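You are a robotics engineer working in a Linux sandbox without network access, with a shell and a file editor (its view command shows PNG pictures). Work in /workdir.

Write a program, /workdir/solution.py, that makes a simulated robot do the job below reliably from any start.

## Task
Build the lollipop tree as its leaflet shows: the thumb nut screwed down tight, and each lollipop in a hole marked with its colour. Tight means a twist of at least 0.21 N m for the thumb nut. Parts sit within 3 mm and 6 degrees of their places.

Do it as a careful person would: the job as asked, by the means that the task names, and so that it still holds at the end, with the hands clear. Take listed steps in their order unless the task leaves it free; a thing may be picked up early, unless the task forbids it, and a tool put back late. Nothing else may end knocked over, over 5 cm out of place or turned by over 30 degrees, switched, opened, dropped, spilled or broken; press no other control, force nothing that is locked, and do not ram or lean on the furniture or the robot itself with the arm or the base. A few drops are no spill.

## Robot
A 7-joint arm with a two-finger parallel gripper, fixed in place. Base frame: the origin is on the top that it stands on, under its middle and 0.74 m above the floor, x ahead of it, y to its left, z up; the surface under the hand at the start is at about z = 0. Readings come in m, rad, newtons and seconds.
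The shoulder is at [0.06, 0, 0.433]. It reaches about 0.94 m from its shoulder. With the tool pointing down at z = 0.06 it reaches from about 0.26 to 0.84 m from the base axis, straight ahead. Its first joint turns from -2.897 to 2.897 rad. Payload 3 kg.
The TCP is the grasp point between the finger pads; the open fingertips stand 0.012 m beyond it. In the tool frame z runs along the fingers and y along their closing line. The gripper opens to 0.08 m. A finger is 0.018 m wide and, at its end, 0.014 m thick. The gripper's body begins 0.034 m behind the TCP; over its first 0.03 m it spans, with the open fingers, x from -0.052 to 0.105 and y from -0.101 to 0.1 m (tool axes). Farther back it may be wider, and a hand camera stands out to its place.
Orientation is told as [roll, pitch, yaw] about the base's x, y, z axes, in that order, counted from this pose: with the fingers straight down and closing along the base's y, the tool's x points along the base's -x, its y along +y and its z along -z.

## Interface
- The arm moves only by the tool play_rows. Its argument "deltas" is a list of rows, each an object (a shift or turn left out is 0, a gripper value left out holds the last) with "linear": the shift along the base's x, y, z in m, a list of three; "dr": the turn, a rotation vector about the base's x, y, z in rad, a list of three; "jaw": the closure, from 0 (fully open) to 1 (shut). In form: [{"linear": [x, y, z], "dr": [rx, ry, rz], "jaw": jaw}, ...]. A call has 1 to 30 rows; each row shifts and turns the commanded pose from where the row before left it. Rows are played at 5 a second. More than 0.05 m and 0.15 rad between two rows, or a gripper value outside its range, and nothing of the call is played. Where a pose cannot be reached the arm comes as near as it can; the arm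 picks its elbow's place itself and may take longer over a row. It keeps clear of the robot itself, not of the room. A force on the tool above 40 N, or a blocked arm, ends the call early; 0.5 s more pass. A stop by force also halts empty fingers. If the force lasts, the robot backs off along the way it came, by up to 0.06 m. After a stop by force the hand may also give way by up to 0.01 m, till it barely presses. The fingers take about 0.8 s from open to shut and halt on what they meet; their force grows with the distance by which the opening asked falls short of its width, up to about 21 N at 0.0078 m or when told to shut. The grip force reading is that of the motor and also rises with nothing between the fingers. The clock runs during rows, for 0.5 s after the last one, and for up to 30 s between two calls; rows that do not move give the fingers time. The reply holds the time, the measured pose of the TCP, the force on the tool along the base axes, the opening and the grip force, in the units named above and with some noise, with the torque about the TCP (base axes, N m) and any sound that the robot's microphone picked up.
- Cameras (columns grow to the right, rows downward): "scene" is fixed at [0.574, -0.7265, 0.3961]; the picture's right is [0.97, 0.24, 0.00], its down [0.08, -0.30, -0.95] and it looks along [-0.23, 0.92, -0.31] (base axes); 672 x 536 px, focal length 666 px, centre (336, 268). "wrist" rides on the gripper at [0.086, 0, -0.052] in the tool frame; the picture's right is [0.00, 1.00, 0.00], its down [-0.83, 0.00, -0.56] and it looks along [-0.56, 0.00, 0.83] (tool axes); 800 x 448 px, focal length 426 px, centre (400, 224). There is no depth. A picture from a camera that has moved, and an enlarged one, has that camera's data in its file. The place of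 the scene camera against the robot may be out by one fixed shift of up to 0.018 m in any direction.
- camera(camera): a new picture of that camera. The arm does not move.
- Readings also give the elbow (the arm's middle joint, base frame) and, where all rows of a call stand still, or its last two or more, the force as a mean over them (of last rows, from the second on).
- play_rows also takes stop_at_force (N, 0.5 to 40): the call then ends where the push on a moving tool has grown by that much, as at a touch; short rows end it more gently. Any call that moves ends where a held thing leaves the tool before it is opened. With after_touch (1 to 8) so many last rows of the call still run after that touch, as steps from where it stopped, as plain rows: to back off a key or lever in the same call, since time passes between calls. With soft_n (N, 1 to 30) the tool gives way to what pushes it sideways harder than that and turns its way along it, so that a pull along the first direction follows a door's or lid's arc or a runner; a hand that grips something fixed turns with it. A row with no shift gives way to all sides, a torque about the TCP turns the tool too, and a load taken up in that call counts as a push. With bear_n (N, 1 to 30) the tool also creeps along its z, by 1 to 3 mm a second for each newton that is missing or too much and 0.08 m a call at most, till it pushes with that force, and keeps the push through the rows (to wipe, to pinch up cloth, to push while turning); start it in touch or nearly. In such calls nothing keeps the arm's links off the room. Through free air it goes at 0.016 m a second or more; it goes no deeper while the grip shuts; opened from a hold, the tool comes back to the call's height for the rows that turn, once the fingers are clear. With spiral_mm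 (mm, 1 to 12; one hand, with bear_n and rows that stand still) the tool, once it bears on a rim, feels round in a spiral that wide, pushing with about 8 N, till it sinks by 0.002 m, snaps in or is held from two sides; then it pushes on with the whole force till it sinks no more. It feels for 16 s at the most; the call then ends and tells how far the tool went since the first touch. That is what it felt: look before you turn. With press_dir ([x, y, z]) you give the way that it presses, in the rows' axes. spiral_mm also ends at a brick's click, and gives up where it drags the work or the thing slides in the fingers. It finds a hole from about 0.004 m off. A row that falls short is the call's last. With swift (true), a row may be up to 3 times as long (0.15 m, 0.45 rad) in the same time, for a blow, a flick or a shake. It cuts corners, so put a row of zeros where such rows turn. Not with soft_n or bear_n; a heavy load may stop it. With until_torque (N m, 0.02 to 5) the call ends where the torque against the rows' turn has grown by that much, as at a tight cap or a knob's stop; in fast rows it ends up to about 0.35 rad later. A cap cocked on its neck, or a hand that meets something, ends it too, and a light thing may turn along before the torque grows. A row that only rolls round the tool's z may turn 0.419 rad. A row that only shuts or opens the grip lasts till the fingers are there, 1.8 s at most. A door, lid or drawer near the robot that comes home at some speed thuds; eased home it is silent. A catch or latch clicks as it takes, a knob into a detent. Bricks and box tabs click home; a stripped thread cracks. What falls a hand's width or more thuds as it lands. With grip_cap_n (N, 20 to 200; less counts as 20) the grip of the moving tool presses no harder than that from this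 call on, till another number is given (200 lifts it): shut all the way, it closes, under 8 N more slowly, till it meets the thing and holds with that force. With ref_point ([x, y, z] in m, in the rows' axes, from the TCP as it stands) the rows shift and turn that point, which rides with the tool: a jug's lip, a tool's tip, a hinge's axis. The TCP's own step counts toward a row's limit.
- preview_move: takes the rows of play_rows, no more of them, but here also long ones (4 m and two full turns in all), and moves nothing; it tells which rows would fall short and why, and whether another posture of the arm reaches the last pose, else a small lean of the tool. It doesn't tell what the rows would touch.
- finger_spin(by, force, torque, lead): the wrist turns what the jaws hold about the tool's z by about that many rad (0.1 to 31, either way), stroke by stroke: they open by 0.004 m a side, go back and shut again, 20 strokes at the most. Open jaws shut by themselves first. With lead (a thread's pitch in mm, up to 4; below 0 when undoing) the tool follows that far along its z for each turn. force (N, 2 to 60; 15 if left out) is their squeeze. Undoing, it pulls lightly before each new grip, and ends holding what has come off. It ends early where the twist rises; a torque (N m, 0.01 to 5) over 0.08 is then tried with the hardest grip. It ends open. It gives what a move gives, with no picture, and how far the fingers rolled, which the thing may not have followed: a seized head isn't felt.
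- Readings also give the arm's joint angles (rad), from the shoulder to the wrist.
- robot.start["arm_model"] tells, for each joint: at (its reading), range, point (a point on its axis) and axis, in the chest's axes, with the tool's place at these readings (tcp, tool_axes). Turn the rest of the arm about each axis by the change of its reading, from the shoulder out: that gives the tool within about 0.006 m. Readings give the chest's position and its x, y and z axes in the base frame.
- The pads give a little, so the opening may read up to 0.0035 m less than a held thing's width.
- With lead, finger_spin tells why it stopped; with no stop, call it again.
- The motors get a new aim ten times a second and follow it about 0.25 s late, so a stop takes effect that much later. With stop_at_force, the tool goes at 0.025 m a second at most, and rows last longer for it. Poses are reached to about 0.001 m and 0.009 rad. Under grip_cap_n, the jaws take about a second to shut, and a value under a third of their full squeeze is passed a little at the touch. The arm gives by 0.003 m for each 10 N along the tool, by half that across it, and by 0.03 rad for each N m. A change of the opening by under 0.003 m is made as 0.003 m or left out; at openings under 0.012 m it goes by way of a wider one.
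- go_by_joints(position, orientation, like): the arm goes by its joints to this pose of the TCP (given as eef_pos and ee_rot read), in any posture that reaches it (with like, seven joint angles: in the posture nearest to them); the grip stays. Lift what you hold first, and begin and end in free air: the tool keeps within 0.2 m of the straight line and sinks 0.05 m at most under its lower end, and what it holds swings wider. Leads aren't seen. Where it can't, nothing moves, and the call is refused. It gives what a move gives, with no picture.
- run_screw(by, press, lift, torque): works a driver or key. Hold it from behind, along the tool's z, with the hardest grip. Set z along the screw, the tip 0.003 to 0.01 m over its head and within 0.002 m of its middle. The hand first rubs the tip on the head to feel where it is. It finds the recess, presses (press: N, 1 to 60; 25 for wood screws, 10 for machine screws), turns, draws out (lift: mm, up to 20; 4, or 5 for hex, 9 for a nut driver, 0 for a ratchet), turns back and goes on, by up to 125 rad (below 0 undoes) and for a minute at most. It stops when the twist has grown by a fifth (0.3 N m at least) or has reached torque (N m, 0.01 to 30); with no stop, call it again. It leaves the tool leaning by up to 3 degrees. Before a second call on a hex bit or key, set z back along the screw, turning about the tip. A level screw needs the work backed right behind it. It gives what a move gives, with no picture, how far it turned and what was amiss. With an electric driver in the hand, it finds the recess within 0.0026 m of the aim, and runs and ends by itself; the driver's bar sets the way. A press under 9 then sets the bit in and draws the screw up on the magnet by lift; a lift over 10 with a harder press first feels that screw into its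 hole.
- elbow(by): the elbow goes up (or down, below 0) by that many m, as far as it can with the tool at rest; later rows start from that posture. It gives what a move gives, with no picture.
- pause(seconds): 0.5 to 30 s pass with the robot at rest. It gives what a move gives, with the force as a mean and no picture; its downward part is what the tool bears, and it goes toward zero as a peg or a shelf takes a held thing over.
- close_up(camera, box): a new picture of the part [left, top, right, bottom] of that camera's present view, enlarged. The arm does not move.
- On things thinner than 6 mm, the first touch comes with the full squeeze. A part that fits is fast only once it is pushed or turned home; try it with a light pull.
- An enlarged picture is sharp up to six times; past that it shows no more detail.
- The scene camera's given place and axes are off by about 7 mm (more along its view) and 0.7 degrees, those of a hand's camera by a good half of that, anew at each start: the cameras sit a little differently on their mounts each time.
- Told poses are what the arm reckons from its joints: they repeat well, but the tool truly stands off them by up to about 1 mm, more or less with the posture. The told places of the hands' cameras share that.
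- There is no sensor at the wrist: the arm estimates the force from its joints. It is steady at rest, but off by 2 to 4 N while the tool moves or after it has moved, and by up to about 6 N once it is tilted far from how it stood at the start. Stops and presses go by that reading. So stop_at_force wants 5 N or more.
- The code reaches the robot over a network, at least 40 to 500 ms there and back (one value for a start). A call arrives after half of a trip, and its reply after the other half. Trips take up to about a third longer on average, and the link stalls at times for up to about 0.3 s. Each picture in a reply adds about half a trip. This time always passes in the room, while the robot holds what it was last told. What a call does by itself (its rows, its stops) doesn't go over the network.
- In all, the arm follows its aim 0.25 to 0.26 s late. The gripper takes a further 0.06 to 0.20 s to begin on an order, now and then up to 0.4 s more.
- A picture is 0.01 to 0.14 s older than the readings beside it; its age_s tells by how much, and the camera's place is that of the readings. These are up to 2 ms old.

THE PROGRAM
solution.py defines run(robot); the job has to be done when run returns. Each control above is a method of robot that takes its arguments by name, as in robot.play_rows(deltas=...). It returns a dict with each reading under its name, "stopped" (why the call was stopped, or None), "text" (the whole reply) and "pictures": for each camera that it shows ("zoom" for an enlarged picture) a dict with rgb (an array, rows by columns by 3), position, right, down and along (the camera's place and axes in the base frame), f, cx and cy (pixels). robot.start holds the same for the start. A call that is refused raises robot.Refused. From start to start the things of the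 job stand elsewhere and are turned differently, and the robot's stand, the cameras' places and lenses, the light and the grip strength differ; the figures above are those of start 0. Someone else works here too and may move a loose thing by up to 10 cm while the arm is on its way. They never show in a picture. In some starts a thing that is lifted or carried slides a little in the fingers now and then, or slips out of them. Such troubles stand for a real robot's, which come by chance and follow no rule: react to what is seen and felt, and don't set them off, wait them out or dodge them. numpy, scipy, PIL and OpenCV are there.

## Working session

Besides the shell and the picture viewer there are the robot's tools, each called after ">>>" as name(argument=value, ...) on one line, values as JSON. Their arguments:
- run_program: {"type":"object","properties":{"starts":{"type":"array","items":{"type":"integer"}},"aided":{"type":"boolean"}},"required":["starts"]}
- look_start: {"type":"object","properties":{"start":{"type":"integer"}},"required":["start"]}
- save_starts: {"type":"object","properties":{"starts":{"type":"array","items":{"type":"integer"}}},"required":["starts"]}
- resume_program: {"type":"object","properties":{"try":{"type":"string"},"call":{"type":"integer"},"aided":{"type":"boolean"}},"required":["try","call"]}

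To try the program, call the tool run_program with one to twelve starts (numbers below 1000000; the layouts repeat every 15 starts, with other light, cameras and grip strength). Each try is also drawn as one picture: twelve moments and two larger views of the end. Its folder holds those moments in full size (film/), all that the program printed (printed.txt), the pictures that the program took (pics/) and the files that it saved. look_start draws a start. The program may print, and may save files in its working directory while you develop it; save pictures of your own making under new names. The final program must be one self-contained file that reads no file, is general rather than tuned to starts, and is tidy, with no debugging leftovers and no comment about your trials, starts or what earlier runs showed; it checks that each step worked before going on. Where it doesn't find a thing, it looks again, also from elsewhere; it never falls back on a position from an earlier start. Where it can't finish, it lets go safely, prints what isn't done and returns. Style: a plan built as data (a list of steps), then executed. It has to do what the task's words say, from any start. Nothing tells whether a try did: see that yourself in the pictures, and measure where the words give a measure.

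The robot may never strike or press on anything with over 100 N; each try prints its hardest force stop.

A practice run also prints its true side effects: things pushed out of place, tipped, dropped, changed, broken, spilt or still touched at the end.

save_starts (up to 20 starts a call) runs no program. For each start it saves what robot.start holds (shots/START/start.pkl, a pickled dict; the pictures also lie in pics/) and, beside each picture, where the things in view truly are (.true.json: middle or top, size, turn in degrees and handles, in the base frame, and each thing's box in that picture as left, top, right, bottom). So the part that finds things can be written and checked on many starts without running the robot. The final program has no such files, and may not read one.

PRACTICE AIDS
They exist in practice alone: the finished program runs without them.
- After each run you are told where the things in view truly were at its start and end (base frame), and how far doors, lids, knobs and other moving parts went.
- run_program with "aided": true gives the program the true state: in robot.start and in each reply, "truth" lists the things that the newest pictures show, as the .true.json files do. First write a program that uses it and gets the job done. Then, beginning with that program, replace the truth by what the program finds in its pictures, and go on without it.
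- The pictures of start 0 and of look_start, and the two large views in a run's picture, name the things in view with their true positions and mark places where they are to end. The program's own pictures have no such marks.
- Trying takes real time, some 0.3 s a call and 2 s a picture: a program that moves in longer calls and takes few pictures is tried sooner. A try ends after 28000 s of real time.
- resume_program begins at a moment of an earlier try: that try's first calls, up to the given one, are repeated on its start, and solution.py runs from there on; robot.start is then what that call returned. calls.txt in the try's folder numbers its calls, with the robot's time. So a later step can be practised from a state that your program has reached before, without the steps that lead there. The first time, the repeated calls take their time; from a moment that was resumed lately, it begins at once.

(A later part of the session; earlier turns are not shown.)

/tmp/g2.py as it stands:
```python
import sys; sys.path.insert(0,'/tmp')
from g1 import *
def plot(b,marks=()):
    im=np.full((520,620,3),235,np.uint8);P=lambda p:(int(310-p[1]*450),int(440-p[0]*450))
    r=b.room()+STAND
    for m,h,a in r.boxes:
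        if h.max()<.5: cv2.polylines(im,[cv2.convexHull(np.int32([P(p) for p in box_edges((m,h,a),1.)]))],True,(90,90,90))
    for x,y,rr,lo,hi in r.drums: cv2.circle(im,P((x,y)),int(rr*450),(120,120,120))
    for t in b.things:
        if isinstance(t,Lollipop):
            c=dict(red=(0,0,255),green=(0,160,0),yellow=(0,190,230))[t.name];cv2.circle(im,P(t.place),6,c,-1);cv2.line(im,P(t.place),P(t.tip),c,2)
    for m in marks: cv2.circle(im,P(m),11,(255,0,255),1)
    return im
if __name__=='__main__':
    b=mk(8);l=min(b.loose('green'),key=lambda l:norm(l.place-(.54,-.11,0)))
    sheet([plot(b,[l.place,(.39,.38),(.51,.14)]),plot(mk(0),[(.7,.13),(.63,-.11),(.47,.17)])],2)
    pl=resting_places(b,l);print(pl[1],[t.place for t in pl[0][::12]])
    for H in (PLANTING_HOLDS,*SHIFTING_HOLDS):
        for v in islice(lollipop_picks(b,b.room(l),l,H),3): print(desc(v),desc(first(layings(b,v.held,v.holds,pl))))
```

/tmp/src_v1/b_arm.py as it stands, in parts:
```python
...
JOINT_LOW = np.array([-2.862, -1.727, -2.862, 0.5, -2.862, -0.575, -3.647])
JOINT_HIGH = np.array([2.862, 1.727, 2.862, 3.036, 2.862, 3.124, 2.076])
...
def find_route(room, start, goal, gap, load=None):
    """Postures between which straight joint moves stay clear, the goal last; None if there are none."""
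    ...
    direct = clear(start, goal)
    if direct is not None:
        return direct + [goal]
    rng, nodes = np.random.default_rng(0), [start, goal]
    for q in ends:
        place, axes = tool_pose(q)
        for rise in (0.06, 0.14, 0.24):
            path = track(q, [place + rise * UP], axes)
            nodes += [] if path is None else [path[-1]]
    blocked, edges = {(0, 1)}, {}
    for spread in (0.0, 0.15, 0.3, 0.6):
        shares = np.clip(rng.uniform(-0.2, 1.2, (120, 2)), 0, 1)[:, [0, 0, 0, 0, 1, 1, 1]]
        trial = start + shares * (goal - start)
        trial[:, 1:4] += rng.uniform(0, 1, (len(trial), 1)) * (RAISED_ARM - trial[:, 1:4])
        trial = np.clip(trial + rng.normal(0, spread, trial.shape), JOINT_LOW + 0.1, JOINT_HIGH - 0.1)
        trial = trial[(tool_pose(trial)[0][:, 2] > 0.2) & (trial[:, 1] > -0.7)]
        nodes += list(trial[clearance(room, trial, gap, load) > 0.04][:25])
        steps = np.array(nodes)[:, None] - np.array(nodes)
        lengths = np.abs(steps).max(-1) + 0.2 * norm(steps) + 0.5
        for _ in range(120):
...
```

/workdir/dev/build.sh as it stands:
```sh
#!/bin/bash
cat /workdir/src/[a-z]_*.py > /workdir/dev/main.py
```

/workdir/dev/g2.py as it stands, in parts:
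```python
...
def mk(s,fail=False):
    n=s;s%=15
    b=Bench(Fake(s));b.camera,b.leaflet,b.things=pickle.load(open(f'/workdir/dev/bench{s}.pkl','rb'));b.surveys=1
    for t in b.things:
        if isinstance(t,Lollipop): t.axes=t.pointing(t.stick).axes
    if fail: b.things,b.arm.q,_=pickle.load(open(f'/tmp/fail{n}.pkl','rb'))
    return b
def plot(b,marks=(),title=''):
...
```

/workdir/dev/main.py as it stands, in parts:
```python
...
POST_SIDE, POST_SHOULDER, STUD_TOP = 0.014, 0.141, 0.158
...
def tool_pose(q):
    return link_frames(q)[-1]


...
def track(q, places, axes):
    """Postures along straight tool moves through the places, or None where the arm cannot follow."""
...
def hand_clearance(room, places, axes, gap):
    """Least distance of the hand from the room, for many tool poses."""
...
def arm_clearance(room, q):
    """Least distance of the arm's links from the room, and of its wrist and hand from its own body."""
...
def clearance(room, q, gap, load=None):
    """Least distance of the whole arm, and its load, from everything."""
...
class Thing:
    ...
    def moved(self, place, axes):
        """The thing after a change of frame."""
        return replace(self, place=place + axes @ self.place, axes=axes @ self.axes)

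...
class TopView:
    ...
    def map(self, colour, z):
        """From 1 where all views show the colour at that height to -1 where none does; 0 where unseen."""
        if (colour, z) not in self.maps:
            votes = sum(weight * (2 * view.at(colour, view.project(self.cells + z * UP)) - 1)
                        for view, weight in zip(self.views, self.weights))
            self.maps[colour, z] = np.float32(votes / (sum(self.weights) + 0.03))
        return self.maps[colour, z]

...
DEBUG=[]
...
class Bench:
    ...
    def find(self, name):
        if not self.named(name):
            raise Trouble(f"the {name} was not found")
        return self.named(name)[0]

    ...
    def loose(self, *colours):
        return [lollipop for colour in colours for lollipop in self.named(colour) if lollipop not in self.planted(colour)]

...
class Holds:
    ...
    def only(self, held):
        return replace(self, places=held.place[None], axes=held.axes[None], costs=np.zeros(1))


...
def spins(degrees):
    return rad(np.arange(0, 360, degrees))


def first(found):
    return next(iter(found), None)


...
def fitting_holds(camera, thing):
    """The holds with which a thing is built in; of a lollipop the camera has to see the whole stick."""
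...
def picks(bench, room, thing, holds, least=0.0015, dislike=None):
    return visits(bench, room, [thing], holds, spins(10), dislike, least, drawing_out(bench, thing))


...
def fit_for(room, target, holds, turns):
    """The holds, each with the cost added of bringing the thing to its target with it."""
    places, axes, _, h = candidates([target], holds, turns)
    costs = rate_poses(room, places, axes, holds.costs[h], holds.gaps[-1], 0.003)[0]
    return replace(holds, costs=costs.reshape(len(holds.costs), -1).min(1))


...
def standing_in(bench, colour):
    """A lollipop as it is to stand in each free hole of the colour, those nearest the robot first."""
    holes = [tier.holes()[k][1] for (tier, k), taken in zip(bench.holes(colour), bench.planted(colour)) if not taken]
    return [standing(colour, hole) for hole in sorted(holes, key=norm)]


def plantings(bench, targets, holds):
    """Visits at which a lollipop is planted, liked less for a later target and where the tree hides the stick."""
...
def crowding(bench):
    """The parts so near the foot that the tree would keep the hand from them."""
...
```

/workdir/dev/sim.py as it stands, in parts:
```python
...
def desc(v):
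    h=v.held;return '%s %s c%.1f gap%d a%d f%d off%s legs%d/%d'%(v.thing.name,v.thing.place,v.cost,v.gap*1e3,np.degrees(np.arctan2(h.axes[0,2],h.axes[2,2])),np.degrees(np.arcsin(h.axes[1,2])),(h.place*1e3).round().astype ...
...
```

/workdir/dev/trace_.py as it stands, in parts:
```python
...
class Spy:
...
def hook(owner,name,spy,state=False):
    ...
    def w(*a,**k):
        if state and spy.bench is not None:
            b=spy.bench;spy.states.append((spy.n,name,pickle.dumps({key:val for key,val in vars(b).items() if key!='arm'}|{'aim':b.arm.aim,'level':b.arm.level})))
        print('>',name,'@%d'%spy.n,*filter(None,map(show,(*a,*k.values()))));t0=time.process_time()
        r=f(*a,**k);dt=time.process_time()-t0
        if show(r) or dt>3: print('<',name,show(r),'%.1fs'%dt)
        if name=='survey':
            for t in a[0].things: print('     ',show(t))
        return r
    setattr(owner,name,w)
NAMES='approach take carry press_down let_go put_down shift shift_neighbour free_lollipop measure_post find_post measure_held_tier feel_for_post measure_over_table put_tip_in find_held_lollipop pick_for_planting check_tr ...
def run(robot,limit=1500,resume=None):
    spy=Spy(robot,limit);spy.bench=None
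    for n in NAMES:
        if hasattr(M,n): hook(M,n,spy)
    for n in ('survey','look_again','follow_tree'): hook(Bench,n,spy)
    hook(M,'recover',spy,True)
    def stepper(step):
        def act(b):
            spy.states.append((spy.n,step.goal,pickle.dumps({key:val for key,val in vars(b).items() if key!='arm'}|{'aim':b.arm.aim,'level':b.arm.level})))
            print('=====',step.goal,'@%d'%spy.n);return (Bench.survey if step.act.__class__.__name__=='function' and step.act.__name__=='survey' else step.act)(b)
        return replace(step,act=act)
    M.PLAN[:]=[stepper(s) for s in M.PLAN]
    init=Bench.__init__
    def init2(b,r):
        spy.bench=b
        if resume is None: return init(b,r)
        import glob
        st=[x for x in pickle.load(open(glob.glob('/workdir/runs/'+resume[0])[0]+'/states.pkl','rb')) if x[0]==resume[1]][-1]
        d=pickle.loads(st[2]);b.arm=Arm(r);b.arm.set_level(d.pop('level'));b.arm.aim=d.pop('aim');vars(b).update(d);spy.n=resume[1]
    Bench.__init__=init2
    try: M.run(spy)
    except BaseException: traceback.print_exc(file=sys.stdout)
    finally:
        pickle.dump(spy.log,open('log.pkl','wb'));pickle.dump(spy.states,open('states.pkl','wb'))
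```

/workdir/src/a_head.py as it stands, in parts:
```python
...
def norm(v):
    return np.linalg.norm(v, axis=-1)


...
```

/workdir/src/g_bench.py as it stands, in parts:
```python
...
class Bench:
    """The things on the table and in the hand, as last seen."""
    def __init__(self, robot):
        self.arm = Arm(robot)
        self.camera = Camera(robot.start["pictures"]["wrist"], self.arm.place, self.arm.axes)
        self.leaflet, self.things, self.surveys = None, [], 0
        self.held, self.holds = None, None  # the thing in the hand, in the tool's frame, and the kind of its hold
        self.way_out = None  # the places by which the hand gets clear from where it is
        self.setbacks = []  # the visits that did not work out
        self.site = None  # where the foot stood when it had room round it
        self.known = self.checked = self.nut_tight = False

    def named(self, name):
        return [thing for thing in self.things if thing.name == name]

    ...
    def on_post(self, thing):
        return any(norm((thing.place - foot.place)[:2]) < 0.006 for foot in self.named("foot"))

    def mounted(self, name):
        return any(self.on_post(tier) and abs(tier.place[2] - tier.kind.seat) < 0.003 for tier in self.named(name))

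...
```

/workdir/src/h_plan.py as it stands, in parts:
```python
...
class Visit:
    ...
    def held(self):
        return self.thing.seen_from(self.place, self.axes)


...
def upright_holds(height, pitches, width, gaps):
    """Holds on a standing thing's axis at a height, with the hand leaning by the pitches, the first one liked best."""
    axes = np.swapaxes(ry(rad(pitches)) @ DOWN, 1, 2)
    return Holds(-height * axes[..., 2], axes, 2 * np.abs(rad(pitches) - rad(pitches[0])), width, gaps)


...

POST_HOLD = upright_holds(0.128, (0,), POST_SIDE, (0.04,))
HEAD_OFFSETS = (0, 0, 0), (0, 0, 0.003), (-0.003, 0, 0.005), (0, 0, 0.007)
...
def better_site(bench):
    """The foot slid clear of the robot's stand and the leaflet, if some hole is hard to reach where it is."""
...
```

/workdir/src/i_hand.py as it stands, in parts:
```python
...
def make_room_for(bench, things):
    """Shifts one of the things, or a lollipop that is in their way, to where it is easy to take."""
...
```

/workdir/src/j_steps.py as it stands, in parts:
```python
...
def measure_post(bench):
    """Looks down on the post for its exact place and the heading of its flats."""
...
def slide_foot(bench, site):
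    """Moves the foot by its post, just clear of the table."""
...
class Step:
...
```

```bash
cd /workdir; cat src/i_hand.py src/j_steps.py
```

```text
# ---------------------------------------------------------------- taking and leaving things

EMPTY_GAP = 0.0012


def need(visit, what):
    if visit is None:
        raise NoWay(f"there is no way to {what}")
    return visit


def come_in(bench, way, place, axes, short=0.0):
    """Feels its way in from the end of a way to a pose, or to a little short of it."""
    arm, bench.way_out = bench.arm, place + way.shifts
    goal = place + short * unit(way.shifts[1])
    for _ in range(2):
        corners = bench.way_out[1:1 + present_leg(bench)][::-1]
        if not arm.move(np.vstack([corners, goal]), axes, stop_at_force=8) or norm(arm.place - goal) < 0.003:
            return
    raise Trouble("the hand met something on its way in")


def present_leg(bench):
    away, lengths = norm(bench.way_out - bench.arm.place), norm(np.diff(bench.way_out, axis=0))
    return int(np.argmin(away[:-1] + away[1:] - lengths))


def withdraw(bench):
    if bench.way_out is not None:
        corners, bench.way_out = bench.way_out[1 + present_leg(bench):], None
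        if bench.arm.move(corners, step=0.02):
            raise Trouble("the hand was stopped on its way out")


def approach(bench, visit):
    """Brings the open fingers round a thing after a last look at it, and returns the thing as seen."""
    bench.setbacks.append(visit)
    bench.arm.grip(visit.gap)
    bench.travel(visit.empty.q)
    seen = bench.look_again(visit.thing, bench.picture())
    come_in(bench, visit.empty, *tool_poses(seen.place, seen.axes, visit.held.place, visit.held.axes))
    return seen


def take(bench, visit):
    arm, seen = bench.arm, approach(bench, visit)
    arm.grip(0)
    if arm.gap < EMPTY_GAP or abs(arm.gap - visit.holds.width) > 0.004:
        arm.grip(visit.gap)
        raise Trouble(f"the fingers did not get the {seen.title}")
    held = seen.seen_from(arm.place, arm.axes)
    bench.held, bench.holds = held.shifted((visit.held.place - held.place) * (0, 1, 0)), visit.holds
    bench.things.remove(visit.thing)
    bench.way_out = arm.aim[0] + visit.loaded.shifts
    withdraw(bench)
    check_hold(bench)
    bench.setbacks.pop()


def check_hold(bench):
    if bench.arm.gap < max(EMPTY_GAP, bench.holds.width - 0.005):
        raise Trouble(f"the {bench.held.title} slipped in the fingers")


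def travel_to(bench, offers, what):
    """Carries the held thing to the start of the way in of the first visit that it can get to, and returns that."""
    for visit in islice(offers, 4):
        with suppress(NoWay):
            bench.travel(visit.loaded.q)
            return visit
    raise NoWay(f"there is no way to {what}")


def carry(bench, offers):
    visit = travel_to(bench, offers, f"fit the {bench.held.title}")
    check_hold(bench)
    bench.held = visit.held
    return visit


def press_down(bench, place, step, force):
    """Goes down to a little below the place or to a touch, and tells how far above the place the tool stopped."""
    arm = bench.arm
    arm.move(at_height(arm.aim[0], place[2] - 0.006), step=step, stop_at_force=force)
    check_hold(bench)
    return arm.place[2] - place[2]


def let_go(bench, visit, thing):
    bench.arm.grip(visit.gap)
    bench.held = None
    bench.things.append(thing)
    bench.way_out = bench.arm.aim[0] + visit.empty.shifts
    withdraw(bench)


def put_down(bench):
    """Puts the held thing on a free part of the table, and returns it."""
    visit = travel_to(bench, layings(bench, bench.held, bench.holds), f"put the {bench.held.title} down")
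    with suppress(Trouble):
        come_in(bench, visit.loaded, visit.place, visit.axes)
    thing = visit.thing
    if isinstance(thing, Lollipop):
        thing = replace(thing, place=at_height(thing.place, HEAD_HEIGHT))
    let_go(bench, visit, thing)
    return thing


def shift(bench, visit):
    """Moves a thing to where it is easy to take."""
    take(bench, visit)
    thing = put_down(bench)
    seen = bench.look_again(thing, bench.picture(), reaches=WIDE)
    thing.place, thing.axes = seen.place, seen.axes


def pick_of_neighbour(bench, things):
    """A visit by which a lollipop that keeps the hand from one of the things can be shifted, or None."""
    loose = bench.loose(*LOLLIPOP_COLOURS)
    for thing in things:
        visit = pick_for_shifting(bench, thing, bench.room(thing, *loose), 0.001)
        if visit:
            places = visit.place + np.vstack([np.linspace(0, way.shifts[1], 6) for way in (visit.empty, visit.loaded)])
            poses, load = (places, np.broadcast_to(visit.axes, (12, 3, 3))), visit.held.shape().balls
            gaps = {other: min(hand_clearance(other.shape(), *poses, visit.gap).min(),
                               (other.shape().distance(carried(*poses, load[:, :3])) - load[:, 3]).min())
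                    for other in loose if other is not thing}
            for other in sorted((other for other in gaps if gaps[other] < 0.02), key=gaps.get):
                pick = pick_for_shifting(bench, other, bench.room(other), 0.0005)
                if pick:
                    return pick
    return None


def make_room_for(bench, things):
    """Shifts one of the things, or a lollipop that is in their way, to where it is easy to take."""
    def pick_of_one(least, *ignored):
        return cheapest(pick_for_shifting(bench, thing, bench.room(thing, *ignored), least) for thing in things)

    shift(bench, need(pick_of_one(0.0015) or pick_of_neighbour(bench, things) or pick_of_one(-0.0005)
                      or pick_of_one(-0.0005, *bench.loose(*LOLLIPOP_COLOURS)), f"take the {things[0].title}"))


def take_stock(bench):
    """Gets the hand clear and empty, and looks at everything."""
    arm = bench.arm
    with suppress(Trouble):
        withdraw(bench)
    if bench.held is not None and arm.gap > EMPTY_GAP:
        put_down(bench)
    bench.held = None
    for rise in (0.16, 0.1, 0.05) if arm.place[2] < 0.2 else ():
        path = track(arm.q, [arm.place + rise * UP], arm.axes)
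        gaps = None if path is None else clearance(bench.room(), path, arm.gap)
        if path is not None and gaps.min() > min(gaps[0], 0.01) - 0.001:
            arm.move(arm.aim[0] + rise * UP)
            break
    bench.survey()
    bench.known = bench.checked = True


def abandon(bench):
    """Sets down what is still in the hand, straight below, and lifts the hand clear."""
    if bench.held is not None:
        arm = bench.arm
        arm.move(at_height(arm.aim[0], 0.0), stop_at_force=6)
        arm.grip(bench.holds.gaps[0])
        arm.move(arm.aim[0] + 0.15 * UP)


# ---------------------------------------------------------------- the steps

TIGHT_TWIST, GIVE = 0.3, 0.0014
TIP_SEARCH = (0, 0), (0, 0), (1, 0), (-1, 0), (2, 0), (-2, 0), (0, 1), (0, -1)


def measure_post(bench):
    """Looks down on the post for its exact place and the heading of its flats."""
    foot = bench.find("foot")
    distance, azimuth, tilt, roll = grid([0.15, 0.19, 0.25], spins(45), rad([0, 6, 12]), spins(20))
    distance, azimuth, tilt, roll = (a[(tilt > 0) | (azimuth == 0)] for a in (distance, azimuth, tilt, roll))
    view = bench.look_at(foot.place + POST_SHOULDER * UP, distance, azimuth, tilt, roll, 8 * distance + 8 * tilt)
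    seen = bench.look_again(foot, view, reaches=WIDE)
    post = find_post(bench.zoom(view, seen.world(circle(0.016, POST_SHOULDER))), seen)
    foot.place, foot.axes = post.place, post.axes


def slide_foot(bench, site):
    """Moves the foot by its post, just clear of the table."""
    arm, foot, lift = bench.arm, bench.find("foot"), 0.008 * UP
    room = bench.room(foot)
    for visit in visits(bench, room, [foot], POST_HOLD, spins(90)):
        place, axes = tool_poses(site.place, site.axes, visit.held.place, visit.held.axes)
        above = settle(visit.empty.q, place + visit.empty.shifts[-1], axes)
        path = None if above is None else track(above, [place], axes)
        if path is not None and clearance(room, path, visit.gap).min() > 0.01:
            take(bench, replace(visit, loaded=replace(visit.loaded, shifts=np.array([0 * lift, lift]))))
            arm.move(place + lift, axes, step=0.012)
            arm.move(arm.aim[0] - 1.2 * lift, stop_at_force=8)
            foot = bench.held.moved(arm.place, arm.axes)
            return let_go(bench, visit, Foot("foot", at_height(foot.place, 0), rz(foot.yaw)))
    raise NoWay("there is no way to slide the foot")


def prepare_site(bench):
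    """Makes room round the foot, and slides it to where the hand can reach all the holes."""
    with suppress(NoWay):
        parts = crowding(bench)
        if parts:
            return make_room_for(bench, parts)
    measure_post(bench)
    with suppress(NoWay):
        site = better_site(bench)
        if site:
            return slide_foot(bench, site)
    bench.site = bench.find("foot").place


def site_ready(bench):
    return bench.site is not None and (any(map(bench.on_post, bench.named("large tier"))) or bench.nut_tight
                                       or any(norm(foot.place - bench.site) < 0.01 for foot in bench.named("foot")))


def measure_held_tier(bench):
    view = bench.picture()
    tier = fit(bench.held.moved(*view.hand), [view], ANYHOW, WIDE, (0.002, 0.04))
    if not confirmed(tier, [view]):
        raise Trouble(f"the {tier.name} is askew in the fingers")
    bench.held = fit(tier.taken_as(WholeTier), [view], ANYHOW, FINE, (0.001, 0.02)).taken_as(Tier).seen_from(*view.hand)


def feel_for_post(bench):
    bench.arm.play([{}] * 5, bear_n=10, spiral_mm=4, press_dir=[0, 0, -1])


def mount_tier(bench, name):
    if name == "large tier" and not bench.on_post(bench.find(name)) and bench.find("foot").place is not bench.site:
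        measure_post(bench)
    tier, foot = bench.find(name), bench.find("foot")
    seat = Tier(name, at_height(foot.place, tier.kind.seat), foot.axes)
    pick = pick_for_post(bench, tier, seat, spins(90),
                         lambda places, axes, _: 0.6 * np.abs(wrap(bearing(axes[..., 2]) - tier.yaw, np.pi / 2)))
    if pick is None:
        return make_room_for(bench, [tier])
    take(bench, pick)
    measure_held_tier(bench)
    visit = carry(bench, fittings(bench, bench.room(), [seat], bench.holds.only(bench.held), spins(90)))
    measure_held_tier(bench)
    place, axes = tool_poses(seat.place, seat.axes, bench.held.place, bench.held.axes)
    come_in(bench, visit.loaded, place, axes, short=STUD_TOP + 0.006 - seat.place[2])
    for attempt in range(4):
        above = press_down(bench, place, 0.004, 10)
        if above < 0.003:
            break
        if attempt % 2:
            feel_for_post(bench)
    if abs(above) > 0.004:
        raise Trouble(f"the {name} did not slide down to its seat")
    let_go(bench, visit, seat)
    bench.follow_tree(seat, bench.picture())


def stroke_room(bench, place):
    """How much a hand over the post is disliked for what its strokes would pass, and for a wrist with no turn left."""
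    turns = rz(spins(10)) @ DOWN
    gaps = hand_clearance(bench.room(*bench.named("nut"), *bench.named("foot")) + STAND, np.tile(place, (36, 1)), turns, 0.048)

    def dislike(places, axes, _):
        swept = wrap(bearing(axes[:, None, :, 0]) - bearing(turns[..., 0]) - 1.4)
        return np.where(np.abs(swept) < 1.6, 3 * np.maximum(0, 1 - gaps / 0.012) ** 2, 0).max(1)
    return dislike


def screw_nut(bench):
    arm, nut = bench.arm, bench.find("nut")
    seat = Nut("nut", at_height(bench.find("foot").place, NUT_SEAT), np.eye(3))
    strokes = stroke_room(bench, seat.place + 0.016 * UP)
    if bench.on_post(nut):
        visit = need(first(picks(bench, bench.room(nut), nut, nut_holds(), dislike=strokes)), "reach the nut")
        approach(bench, visit)
        bench.things.remove(nut)
    else:
        pick = pick_for_post(bench, nut, seat, spins(10))
        if pick is None:
            return make_room_for(bench, [nut])
        take(bench, pick)
        visit = carry(bench, fittings(bench, bench.room(), [seat], bench.holds.only(bench.held), spins(10), strokes))
        axis = bench.follow_tree(bench.find("small tier"), bench.picture()).place
        place, axes = tool_poses(at_height(axis, NUT_SEAT), seat.axes, bench.held.place, bench.held.axes)
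        come_in(bench, visit.loaded, place, axes, short=STUD_TOP + 0.006 - NUT_SEAT)
        if press_down(bench, place, 0.002, 6) > 0.011:
            feel_for_post(bench)
        if not 0.002 < arm.place[2] - place[2] < 0.012:
            raise Trouble("the nut did not settle on the stud")
    bench.held = None
    bench.things.append(seat)
    for _ in range(6):
        reply = arm.call("finger_spin", by=31, force=15, torque=TIGHT_TWIST, lead=THREAD_PITCH_MM)
        if reply["stopped"]:
            break
    arm.aim = arm.place, arm.axes
    bench.way_out = arm.place + np.array([0 * UP, 0.06 * UP])
    withdraw(bench)
    view = bench.picture()
    for name in TIERS:
        bench.follow_tree(bench.find(name), view)
    height = bench.look_again(seat, view, (2,), WIDE).place[2]
    if "torque" not in (reply["stopped"] or "") or abs(height - NUT_SEAT) > 0.003:
        raise Trouble("the nut did not come tight in its seat")
    bench.nut_tight = True


def hover_over_hole(bench, colour):
    """Holds the lollipop upright with its tip just over a free hole, and returns the visit and a picture from there."""
    for _ in range(3):
        withdraw(bench)
        visit = carry(bench, plantings(bench, standing_in(bench, colour), bench.holds.only(bench.held)))
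        views = [bench.picture()]
        come_in(bench, visit.loaded, visit.place, visit.axes, short=HOLE_DEPTH + 0.01)
        views.append(bench.picture())
        bench.held = find_held_lollipop(views, visit.held)
        if norm(bench.held.stick - visit.held.stick) < 0.06 and norm(bench.held.place - visit.held.place) < 0.003:
            break
    return visit, views[-1]


def put_tip_in(bench, hole):
    """Lowers the stick into the hole; where its tip lands beside the hole, tries again round that spot."""
    arm = bench.arm
    for offset in TIP_SEARCH:
        sight = unit(bench.held.tip - bench.camera.seat)
        aim = hole + 0.004 * UP + rz(bearing(arm.axes @ sight)) @ (*offset, 0) * 0.0035
        for _ in range(3):
            miss = aim - bench.held.moved(arm.place, arm.axes).tip
            if norm(miss) < 0.0008:
                break
            arm.move(arm.aim[0] + miss, step=0.004)
        if press_down(bench, arm.place - (HOLE_DEPTH + 0.004) * UP, 0.002, 6) < HOLE_DEPTH / 2:
            return
        depth = (hole[2] - GIVE - bench.held.moved(arm.place, arm.axes).tip[2]) / (arm.axes @ sight)[2]
        if offset == (0, 0):
            bench.held = bench.held.shifted(np.clip(0.7 * depth, -0.004, 0.004) * sight)
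        arm.move(arm.aim[0] + 0.005 * UP)
    raise Trouble(f"the {bench.held.title} did not find its hole")


def plant_lollipop(bench, colour):
    if not bench.loose(colour) or not standing_in(bench, colour):
        raise Trouble(f"no {colour} lollipop or no hole for it was found")
    pick = pick_for_planting(bench, colour)
    if pick is None:
        return make_room_for(bench, bench.loose(colour))
    take(bench, pick)
    bench.setbacks.append(pick)
    bench.held = find_held_lollipop([bench.picture()], bench.held)
    visit, view = hover_over_hole(bench, colour)
    tier, k = min(bench.holes(colour), key=lambda hole: norm(hole[0].holes()[hole[1]][1] - visit.thing.tip))
    put_tip_in(bench, bench.follow_tree(tier, view).holes()[k][1])
    lollipop = standing(colour, tier.holes()[k][1])
    let_go(bench, visit, lollipop)
    bench.look_again(lollipop.taken_as(WrappedHead), bench.picture(), FREE, WIDE)
    bench.setbacks.remove(pick)


def planted_enough(bench, colour, count):
    return sum(map(bool, bench.planted(colour))) >= count


# ---------------------------------------------------------------- the plan

@dataclass(frozen=True)
class Step:
    goal: str
    act: Callable
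    done: Callable
    vital: bool = True  # whether the later steps depend on it
    patience: int = 18  # each try uses up one, and a trouble two more


PLAN = [
    Step("the parts found", take_stock, lambda bench: bench.known, patience=60),
    Step("room round the foot", prepare_site, site_ready, vital=False, patience=24),
    *(Step(f"the {name} on the post", partial(mount_tier, name=name), partial(Bench.mounted, name=name))
      for name in TIERS),
    Step("the thumb nut tight", screw_nut, lambda bench: bench.nut_tight),
    *(Step(f"{colour} lollipop {count} in its hole", partial(plant_lollipop, colour=colour),
           partial(planted_enough, colour=colour, count=count), vital=False)
      for colour in LOLLIPOP_COLOURS for count in (1, 2, 3, 4)),
    Step("the tree looked over", take_stock, lambda bench: bench.checked),
]


def next_step(bench, spent):
    """The first step that is not done and is still worth a try, or None."""
    for step in PLAN:
        if not step.done(bench):
            if spent[step] < step.patience:
                return step
            if step.vital:
                return None
    return None


def run(robot):
    bench, spent = Bench(robot), Counter()
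    while step := next_step(bench, spent):
        spent[step] += 1
        bench.checked = False
        try:
            step.act(bench)
        except Trouble as trouble:
            print(f"{step.goal}: {trouble}; looking again")
            spent[step] += 2
            bench.known = False
    with suppress(Trouble):
        abandon(bench)
    undone = [step.goal for step in PLAN if not step.done(bench)]
    print("Not done: " + "; ".join(undone) if undone else "The tree is built.")
```

```bash
cd /workdir; cat dev/sim.py dev/g2.py dev/why.py dev/ev.sh dev/at.sh; wc -l dev/fake.py
```

```text
"""runs the real steps against a kinematic fake with perfect perception"""
import sys; sys.path.insert(0,'/workdir/dev')
import main as M
from main import *
import pickle,time
from fake import Fake
np.set_printoptions(precision=2,suppress=True,linewidth=220)
def desc(v):
    h=v.held;return '%s %s c%.1f gap%d a%d f%d off%s legs%d/%d'%(v.thing.name,v.thing.place,v.cost,v.gap*1e3,np.degrees(np.arctan2(h.axes[0,2],h.axes[2,2])),np.degrees(np.arcsin(h.axes[1,2])),(h.place*1e3).round().astype(int),len(v.empty.shifts)-1,len(v.loaded.shifts)-1)
class V:
    def __init__(s,b): s.hand=b.arm.place,b.arm.axes;s.eye=b.arm.place+b.arm.axes@b.camera.seat
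class Stop(Exception): pass
def scatter(b,seed,count=6):
    """moves some loose things by up to 10 cm"""
    rng=np.random.default_rng(seed);loose=[t for t in b.things if not isinstance(t,Block) and t.place[2]<.02]
    for k in rng.permutation(len(loose))[:count]:
        t=loose[k];room=b.room(t)+STAND
        for _ in range(50):
            m=replace(t,place=t.place+rng.uniform(.03,.1)*heading(rng.uniform(0,7)),axes=rz(rng.normal(0,.5))@t.axes);B=m.shape().balls
            if (room.distance(B[:,:3])-B[:,3]).min()>.003 and room.distance(m.place+.01*UP)>getattr(m,'radius')*isinstance(m,(Tier,Foot)) and STAND.solid_distance(at_height(m.place,.08))>.03+.08*isinstance(m,(Tier,Foot)) and norm(m.place)<.85 and ((m.place-b.leaflet[0])@rz(b.leaflet[1]))[1]<.1:
                t.place,t.axes=m.place,m.axes;break
def simulate(s,verbose):
    R=Fake(s%15);b=Bench(R);b.camera,b.leaflet,b.things=pickle.load(open(f'/workdir/dev/bench{s%15}.pkl','rb'));b.surveys=1
    for t in b.things:
        if isinstance(t,Lollipop): t.axes=t.pointing(t.stick).axes
    if s>=15: scatter(b,s)
    st=dict(w=0,shift=0,surv=-2,high=0,worst=0,slide=0,noway=0)
    def survey(self):
        st['surv']+=1
        if st['surv']>3: raise Stop
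    Bench.survey=survey;Bench.picture=lambda self:V(self);Bench.look_again=lambda self,t,*a,**k:t
    M.find_held_lollipop=lambda v,h:h;M.measure_held_tier=lambda b:None;M.measure_post=lambda b:None
    def grip(self,gap): self.gap=R.gap=gap or st['w']
    Arm.grip=grip
    def press(b,place,*a):
        z=place[2]+(0.008 if b.held.name=='nut' else 0);b.arm.move(at_height(b.arm.aim[0],z));return z-place[2]
    M.press_down=press
    def spin(**k): r=R.reply();r['stopped']='torque';return r
    R.finger_spin=spin
    def take(b,v):
        st['w']=v.holds.width
        if verbose>1 or (verbose and v.cost>5): print('  ',s,'take',desc(v),flush=True)
        return ORIG['take'](b,v)
    def shift(b,v):
        st['shift']+=1
        if verbose: print('  ',s,'shift',desc(v),flush=True)
        return ORIG['shift'](b,v)
    def carry(b,o):
        n=len(R.trace);v=ORIG['carry'](b,o);z=tool_pose(np.array(R.trace[n-1:]))[0][:,2].max();st['high']+=z>.35;st['worst']=max(st['worst'],v.cost)
        if verbose>1 or (verbose and v.cost>5): print('  ',s,'carry',desc(v),'z %.2f'%z,flush=True)
        return v
    def slide_foot(b,site):
        f=b.find('foot');st['slide']+=1
        if verbose: print('  ',s,'slide',f.place,site.place,'%.1f -> %.1f'%(site_cost(b,f),site_cost(b,site)))
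        return ORIG['slide_foot'](b,site)
    def find_route(*a):
        r=ORIG['find_route'](*a)
        if r is None: st['noway']+=1;pickle.dump(a,open(f'/tmp/route{s}.pkl','wb'))
        return r
    M.take,M.shift,M.carry,M.slide_foot,M.find_route=take,shift,carry,slide_foot,find_route
    Bench.__new__=lambda cls,r:b;init=Bench.__init__;Bench.__init__=lambda *a:None
    t0=time.time()
    try: M.run(R)
    except Stop: pass
    Bench.__init__=init;Bench.__new__=lambda cls,*a:object.__new__(cls)
    undone=[x.goal for x in PLAN[1:-1] if not x.done(b)]
    if undone: pickle.dump((b.things,b.arm.q,b.setbacks),open(f'/tmp/fail{s}.pkl','wb'))
    st.pop('w');print(s,'BAD '+undone[0] if undone else 'ok',' '.join('%s %.3g'%x for x in st.items()),'calls',R.n,'%.0fs'%(time.time()-t0),flush=True)
    return b
ORIG={n:getattr(M,n) for n in ('take','shift','carry','slide_foot','find_route')}
if __name__=='__main__':
    for s in map(int,sys.argv[2:]): simulate(s,int(sys.argv[1]))
import sys; sys.path.insert(0,'/workdir/dev')
from off import *
from fake import Fake
from sim import desc
np.set_printoptions(precision=3,suppress=True,linewidth=220)
def mk(s,fail=False):
    n=s;s%=15
    b=Bench(Fake(s));b.camera,b.leaflet,b.things=pickle.load(open(f'/workdir/dev/bench{s}.pkl','rb'));b.surveys=1
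    for t in b.things:
        if isinstance(t,Lollipop): t.axes=t.pointing(t.stick).axes
    if fail: b.things,b.arm.q,_=pickle.load(open(f'/tmp/fail{n}.pkl','rb'))
    return b
def plot(b,marks=(),title=''):
    im=np.full((440,620,3),235,np.uint8);P=lambda p:(int(310-p[1]*420),int(390-p[0]*420))
    r=b.room()+STAND
    for m,h,a in r.boxes:
        cv2.polylines(im,[cv2.convexHull(np.int32([P(p) for p in box_edges((m,h,a),1.)]))],True,(90,90,90) if h.max()<.5 else (200,170,170))
    for x,y,rr,lo,hi in r.drums: cv2.circle(im,P((x,y)),int(rr*420),(120,120,120))
    for t in b.things:
        if isinstance(t,Lollipop):
            c=dict(red=(0,0,255),green=(0,160,0),yellow=(0,190,230))[t.name];cv2.circle(im,P(t.place),5,c,-1);cv2.line(im,P(t.place),P(t.tip),c,2)
    for m in marks: cv2.circle(im,P(m),11,(255,0,255),1)
    cv2.putText(im,str(title),(5,20),0,.7,(0,0,0),2)
    return im
from g2 import *
def why(room,q,gap,load=None,rise=0.0,n=12):
    place, axes = tool_pose(q)
    near = (room + STAND + POLE).around(place, 0.45)
    def gaps_at(shifts):
        poses = place + shifts, np.broadcast_to(axes, (len(shifts), 3, 3))
        found = np.minimum(hand_clearance(near, *poses, gap), 4 * hand_height(*poses, gap))
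        return np.column_stack([found] + ([] if load is None else [load_clearance(near, *poses, load)]))
    needed = np.minimum(gaps_at(np.zeros((1, 3))), 0.005) - 0.001
    if rise: needed[:, 1:][needed[:, 1:] < 0] = -1
    print('start',gaps_at(np.zeros((1,3)))[0,:3]*1e3,np.array(arm_clearance(room,q[None])).ravel()*1e3)
    for legs in legs_away(axes, load is not None, rise)[:n]:
        corners = np.cumsum([np.zeros(3)] + legs, 0)
        between = np.vstack([np.linspace(a, b, int(norm(b - a) / 0.007) + 2) for a, b in zip(corners, corners[1:])])
        path = track(q, place + corners[1:], axes);g=gaps_at(between)
        print('  ',(corners[1:]*1e3).round().astype(int).tolist(),'end %.1f'%(1e3*gaps_at(corners[-1:]).min()),'hand %.1f'%(g[:,0].min()*1e3),'slack %.1f'%((g-needed).min()*1e3),'arm',None if path is None else np.min(arm_clearance(room,path),1)*1e3)
#!/bin/bash
# events of a run
for d in /workdir/runs/$1*; do echo "## $(basename $d): $(grep -c '^   #' $d/printed.txt) calls, $(grep -c '^> shift @' $d/printed.txt) shifts, $(grep -c '^> survey' $d/printed.txt) surveys, $(grep '^< press_down' $d/printed.txt | awk '$3>0.0075' | wc -l) misses"
awk '/^   # /{n=$2} /looking again|^Not done|^The tree|Error|Traceback|KeyboardInt/{print "   @" n, $0}' $d/printed.txt | cut -c1-200; done
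#!/bin/bash
# lines of a run between two calls
awk -v a=$2 -v b=$3 '/^   # /{n=$2} n>=a && n<=b' /workdir/runs/$1/printed.txt | sed -e 's/; the commanded pose now.*//' -e "s/'stop_at_force'/saf/" -e 's/play_rows//' -e 's/the force on the tool changed by as much as was asked/touch/' | cut -c1-${4:-170}
19 dev/fake.py
```

View /workdir/start0/pics/000_scene.png

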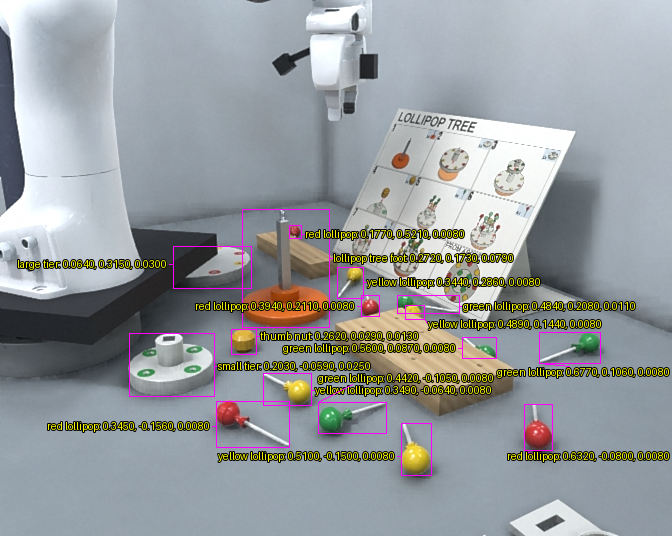

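```bash
cd /workdir; export OMP_NUM_THREADS=1 OPENBLAS_NUM_THREADS=1; cat dev/fake.py; ls /tmp/*.pkl; ls runs; cat > /tmp/t.py <<'E'
import sys; sys.path.insert(0,'/workdir/dev')
from g2 import *
ims=[plot(mk(s,True),title=s) for s in (1,12)]
cv2.imwrite('/workdir/dev/t.png',np.hstack(ims))
E
python /tmp/t.py
```

```text
"""kinematic stand-in for the robot, for testing motion planning offline"""
import sys; sys.path.insert(0,'/workdir/dev')
from main import *
import pickle
class Fake:
    class Refused(Exception): pass
    def __init__(s,n):
        s.start=pickle.load(open(f'/workdir/shots/{n}/start.pkl','rb'));s.q=np.array(s.start['joint angles']);s.gap=.08;s.trace=[s.q];s.n=0
    def reply(s):
        s.n+=1;p,R=tool_pose(s.q);s.trace.append(s.q)
        return {'eef_pos':p,'ee_rot':Rotation.from_matrix(R@DOWN).as_euler('xyz'),'joint angles':s.q,'finger_gap':s.gap,'ft_force':[0,0,0],'stopped':None,'text':''}
    def go_by_joints(s,position,orientation,like): s.q=np.array(like);return s.reply()
    def play_rows(s,deltas,**k):
        p,R=tool_pose(s.q)
        for r in deltas:
            p=p+r.get('linear',0);R=turned(r.get('dr',(0,0,0)))@R;s.q=settle(s.q,p,R)
            if 'jaw' in r:s.gap=.08*(1-r['jaw'])
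        return s.reply()
    def camera(s,camera): return {'pictures':s.start['pictures']}
/tmp/fail0.pkl
/tmp/fail1.pkl
/tmp/fail12.pkl
/tmp/fail2.pkl
/tmp/fail4.pkl
/tmp/fail7.pkl
/tmp/fail9.pkl
/tmp/leaf0.pkl
/tmp/leaf1.pkl
/tmp/leaf10.pkl
/tmp/leaf11.pkl
/tmp/leaf12.pkl
/tmp/leaf13.pkl
/tmp/leaf14.pkl
/tmp/leaf2.pkl
/tmp/leaf3.pkl
/tmp/leaf4.pkl
/tmp/leaf5.pkl
/tmp/leaf6.pkl
/tmp/leaf7.pkl
/tmp/leaf8.pkl
/tmp/leaf9.pkl
/tmp/res0.pkl
/tmp/res1.pkl
/tmp/res10.pkl
/tmp/res11.pkl
/tmp/res12.pkl
/tmp/res13.pkl
/tmp/res14.pkl
/tmp/res2.pkl
/tmp/res3.pkl
/tmp/res4.pkl
/tmp/res5.pkl
/tmp/res6.pkl
/tmp/res7.pkl
/tmp/res8.pkl
/tmp/res9.pkl
/tmp/route1.pkl
/tmp/route12.pkl
002_start1
003_start0
004_start0
005_start8
006_start8
007_start8
008_start8
009_start8
010_start0
010_start1
010_start2
010_start3
010_start4
010_start5
010_start6
010_start7
011_start0
011_start1
011_start2
011_start3
011_start4
011_start5
011_start6
011_start7
012_start10
012_start11
012_start12
012_start13
012_start14
012_start8
012_start9
013_start0
013_start14
013_start9
014_start8
015_start8
```

View /workdir/dev/t.png

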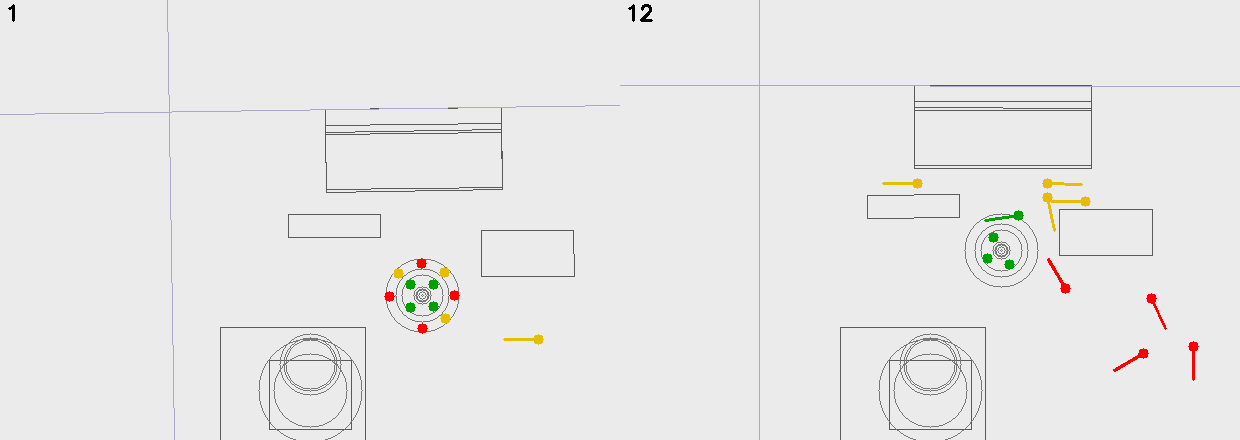

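```bash
cd /workdir; export OMP_NUM_THREADS=1 OPENBLAS_NUM_THREADS=1; cat > /tmp/t.py <<'E'
import sys; sys.path.insert(0,'/workdir/dev')
from why import *
b=mk(1,True)
print(b.find('foot').place, np.degrees(b.find('foot').yaw), [l.place for l in b.loose('yellow')])
T=standing_in(b,'yellow');print([t.place for t in T])
holds=fit_for(b.room(),T[0],fitting_holds(b.camera,T[0]),spins(15));print(np.sort(holds.costs)[:10],np.isfinite(holds.costs).sum())
for l in b.loose('yellow'):
  for p in islice(picks(b,b.room(l),l,holds),5):
    print(desc(p)); v=first(plantings(b,T,holds.only(p.held))); print('   ->',v and desc(v))
b=mk(12,True)
print(b.find('foot').place, np.degrees(b.find('foot').yaw), [(l.place,l.stick) for l in b.loose('green')])
l=b.loose('green')[0]
for name,room in (('all',b.room(l)),('noloose',b.room(*b.loose(*LOLLIPOP_COLOURS)))):
  for h in SHIFTING_HOLDS:
    print(name,[desc(p) for p in islice(picks(b,room,l,h,-0.0005),2)])
b0=mk(12);print(b0.find('foot').place,[(p.name,p.place) for p in crowding(b0)])
E
python /tmp/t.py
```

```text
[ 0.224 -0.267  0.   ] -89.19145235449537 [array([ 0.119, -0.543,  0.013])]
[array([ 0.169, -0.213,  0.12 ])]
[1.38  1.46  1.465 1.469 1.533 1.56  1.602 1.625 1.625 1.635] 77
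yellow [ 0.119 -0.543  0.013] c1.9 gap42 a34 f0 off[-3  0  5] legs2/1
   -> None
yellow [ 0.119 -0.543  0.013] c3.9 gap42 a34 f-12 off[-3  0  5] legs2/1
   -> None
yellow [ 0.119 -0.543  0.013] c5.6 gap42 a34 f12 off[-3  0  5] legs2/1
   -> None
yellow [ 0.119 -0.543  0.013] c7.1 gap42 a38 f-24 off[-3  0  5] legs1/1
   -> None
yellow [ 0.119 -0.543  0.013] c8.6 gap42 a34 f12 off[0 0 7] legs2/1
   -> None
[ 0.331 -0.17   0.   ] -105.0312871456627 [(array([ 0.415, -0.212,  0.013]), array([-0.149,  0.98 , -0.135]))]
all []
all []
all []
noloose []
noloose []
noloose []
[ 0.293 -0.16   0.   ] [('green', array([ 0.472, -0.162,  0.013])), ('red', array([ 0.482, -0.067,  0.013])), ('red', array([ 0.507, -0.157,  0.013]))]
```

```bash
cd /workdir; export OMP_NUM_THREADS=1 OPENBLAS_NUM_THREADS=1; cat > /tmp/t.py <<'E'
import sys; sys.path.insert(0,'/workdir/dev')
from why import *
for s in (1,12):
    room,a,g,gap,load=pickle.load(open(f'/tmp/route{s}.pkl','rb'))
    print(s,a,g,gap,load is None)
    q=np.array([a,g]);print(tool_pose(q)[0],clearance(room,q,gap,load),arm_clearance(room,q),hand_clearance(room+STAND,*tool_pose(q),gap))
    for qq in q:
        p,R=tool_pose(qq);print('z',R[:,2])
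        for rise in (.03,.06,.14,.24):
            path=track(qq,[p+rise*UP],R);print(rise,None if path is None else clearance(room,path,gap,load)[::2])
E
python /tmp/t.py
```

```text
1 [-2.025  0.725  0.273  2.055 -0.338  0.426 -2.305] [-1.524  0.217  0.295  2.915 -1.275  0.065 -1.546] 0.04 True
[[-0.02  -0.563  0.089]
 [ 0.231 -0.217  0.136]] [0.054 0.025] (array([0.135, 0.059]), array([0.192, 0.044])) [0.054 0.025]
z [ 0.047  0.013 -0.999]
0.03 [0.054 0.073]
0.06 [0.054 0.073 0.092 0.112]
0.14 [0.054 0.076 0.099 0.122 0.145 0.168 0.181]
0.24 [0.054 0.076 0.098 0.12  0.143 0.166 0.182 0.178 0.174 0.171 0.168]
z [-0.  0. -1.]
0.03 None
0.06 None
0.14 None
0.24 None
12 [-0.914  0.208  0.044  2.931 -1.261  0.01   0.653] [-1.167  0.706  0.536  2.207 -0.442  0.786  0.633] 0.042 True
[[ 0.29  -0.142  0.134]
 [ 0.438 -0.233  0.083]] [0.016 0.033] (array([0.057, 0.081]), array([0.04 , 0.176])) [0.016 0.033]
z [-0. -0. -1.]
0.03 None
0.06 None
0.14 None
0.24 None
z [-0.294  0.271 -0.916]
0.03 [0.033 0.042]
0.06 [0.033 0.042 0.051 0.061]
0.14 [0.033 0.044 0.055 0.066 0.076 0.087 0.098]
0.24 [0.033 0.043 0.054 0.065 0.076 0.086 0.097 0.108 0.116 0.127 0.138]
```

```bash
cd /workdir; export OMP_NUM_THREADS=1 OPENBLAS_NUM_THREADS=1; python - <<'E'
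import re
p='/workdir/src/b_arm.py';s=open(p).read()
old="""            nodes += [] if path is None else [path[-1]]
"""
new="""            nodes += [] if path is None else [path[-1]]
        nearby = np.clip(q + rng.normal(0, 0.18, (80, 7)), JOINT_LOW + 0.05, JOINT_HIGH - 0.05)
        nodes += list(nearby[np.argsort(-clearance(room, nearby, gap, load))[:6]])
"""
assert old in s; open(p,'w').write(s.replace(old,new))
E
dev/build.sh; cat > /tmp/t.py <<'E'
import sys; sys.path.insert(0,'/workdir/dev')
from why import *
import time
for s in (1,12):
    a=pickle.load(open(f'/tmp/route{s}.pkl','rb'));t=time.time()
    r=find_route(*a);print(s,r and np.array(r),r and tool_pose(np.array(r))[0],time.time()-t)
E
python /tmp/t.py
```

```text
1 [[-1.456  0.352  0.461  2.367 -0.717  0.368 -1.782]
 [-0.886 -0.021  0.649  2.68  -1.096  0.311 -1.259]
 [-1.524  0.217  0.295  2.915 -1.275  0.065 -1.546]] [[ 0.37  -0.425  0.203]
 [ 0.49  -0.088  0.253]
 [ 0.231 -0.217  0.136]] 2.0602643489837646
12 [[-1.506 -0.139 -0.205  2.811 -1.068 -0.065  0.287]
 [-1.167  0.706  0.536  2.207 -0.442  0.786  0.633]] [[ 0.094 -0.428  0.297]
 [ 0.438 -0.233  0.083]] 0.6318447589874268
```

```bash
cd /workdir; export OMP_NUM_THREADS=1 OPENBLAS_NUM_THREADS=1; python - <<'E'
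def sub(p,old,new):
    p='/workdir/'+p;s=open(p).read();assert s.count(old)==1,(p,old,s.count(old));open(p,'w').write(s.replace(old,new))
s=open('/workdir/src/j_steps.py').read()
a=s.index('def prepare_site');b=s.index('def measure_held_tier')
s=s[:a]+'''def clear_site(bench):
    """Shifts a part from beside the foot, as long as there is one that the tree would keep the hand from."""
    parts = crowding(bench)
    if parts:
        return make_room_for(bench, parts)
    bench.cleared_at = bench.find("foot").place


def place_foot(bench):
    """Slides the foot to where the hand can reach all the holes, unless it stands so."""
    measure_post(bench)
    site = better_site(bench)
    if site:
        return slide_foot(bench, site)
    bench.handy_at = bench.find("foot").place


def foot_stayed(bench, place):
    """Whether the foot still stands at the place, or has been built on."""
    built_on = bench.nut_tight or any(map(bench.on_post, bench.named("large tier")))
    return built_on or (place is not None and any(norm(foot.place - place) < 0.01 for foot in bench.named("foot")))


'''+s[b:]
open('/workdir/src/j_steps.py','w').write(s)
sub('src/j_steps.py','''    Step("room round the foot", prepare_site, site_ready, vital=False, patience=24),
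''','''    Step("room round the foot", clear_site, lambda bench: foot_stayed(bench, bench.cleared_at), vital=False),
    Step("the foot within reach", place_foot, lambda bench: foot_stayed(bench, bench.handy_at), vital=False, patience=9),
''')
sub('src/j_steps.py','''    if name == "large tier" and not bench.on_post(bench.find(name)) and bench.find("foot").place is not bench.site:
        measure_post(bench)
''','''    if not bench.post_measured and not bench.mounted("large tier") and not bench.on_post(bench.find(name)):
        measure_post(bench)
''')
sub('src/j_steps.py','''    foot.place, foot.axes = post.place, post.axes
''','''    foot.place, foot.axes, bench.post_measured = post.place, post.axes, True
''')
sub('src/j_steps.py','''            foot = bench.held.moved(arm.place, arm.axes)
''','''            foot, bench.post_measured = bench.held.moved(arm.place, arm.axes), False
''')
sub('src/g_bench.py','''        self.site = None  # where the foot stood when it had room round it
        self.known = self.checked = self.nut_tight = False
''','''        self.cleared_at = self.handy_at = None  # where the foot stood when it had room round it, and was within reach
        self.known = self.checked = self.post_measured = self.nut_tight = False
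''')
sub('src/i_hand.py','''    bench.known = bench.checked = True
''','''    bench.known, bench.checked, bench.post_measured = True, True, False
''')
sub('src/h_plan.py','POST_HOLD = upright_holds(0.128, (0,), POST_SIDE, (0.04,))','POST_HOLDS = upright_holds(0.128, (0, 15, 30), POST_SIDE, (0.04,))')
sub('src/j_steps.py','POST_HOLD,','POST_HOLDS,')
sub('dev/trace_.py',"NAMES='approach take carry press_down let_go put_down shift shift_neighbour free_lollipop measure_post find_post measure_held_tier feel_for_post measure_over_table put_tip_in find_held_lollipop pick_for_planting check_tree'","NAMES='approach take carry press_down let_go put_down shift slide_foot make_room_for better_site measure_post find_post measure_held_tier feel_for_post put_tip_in find_held_lollipop pick_for_planting abandon'")
sub('dev/trace_.py',"    hook(M,'recover',spy,True)\n","")
sub('dev/trace_.py',"return (Bench.survey if step.act.__class__.__name__=='function' and step.act.__name__=='survey' else step.act)(b)","return step.act(b)")
sub('dev/trace_.py',"        if name=='survey':\n","        if name=='find_held_lollipop': print('  votes',np.round(M.DEBUG[-2:],2))\n        if name=='survey':\n")
E
dev/build.sh; (python dev/sim.py 1 1 3 5 6 8 > /tmp/s1.txt 2>&1 &  python dev/sim.py 1 12 10 11 13 0 > /tmp/s2.txt 2>&1; wait); cat /tmp/s1.txt /tmp/s2.txt | cut -c1-150
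```

```text
Still running in the background as job /tmp/bash_jobs.1000/c15123f0a2ed (pid 4543).
```

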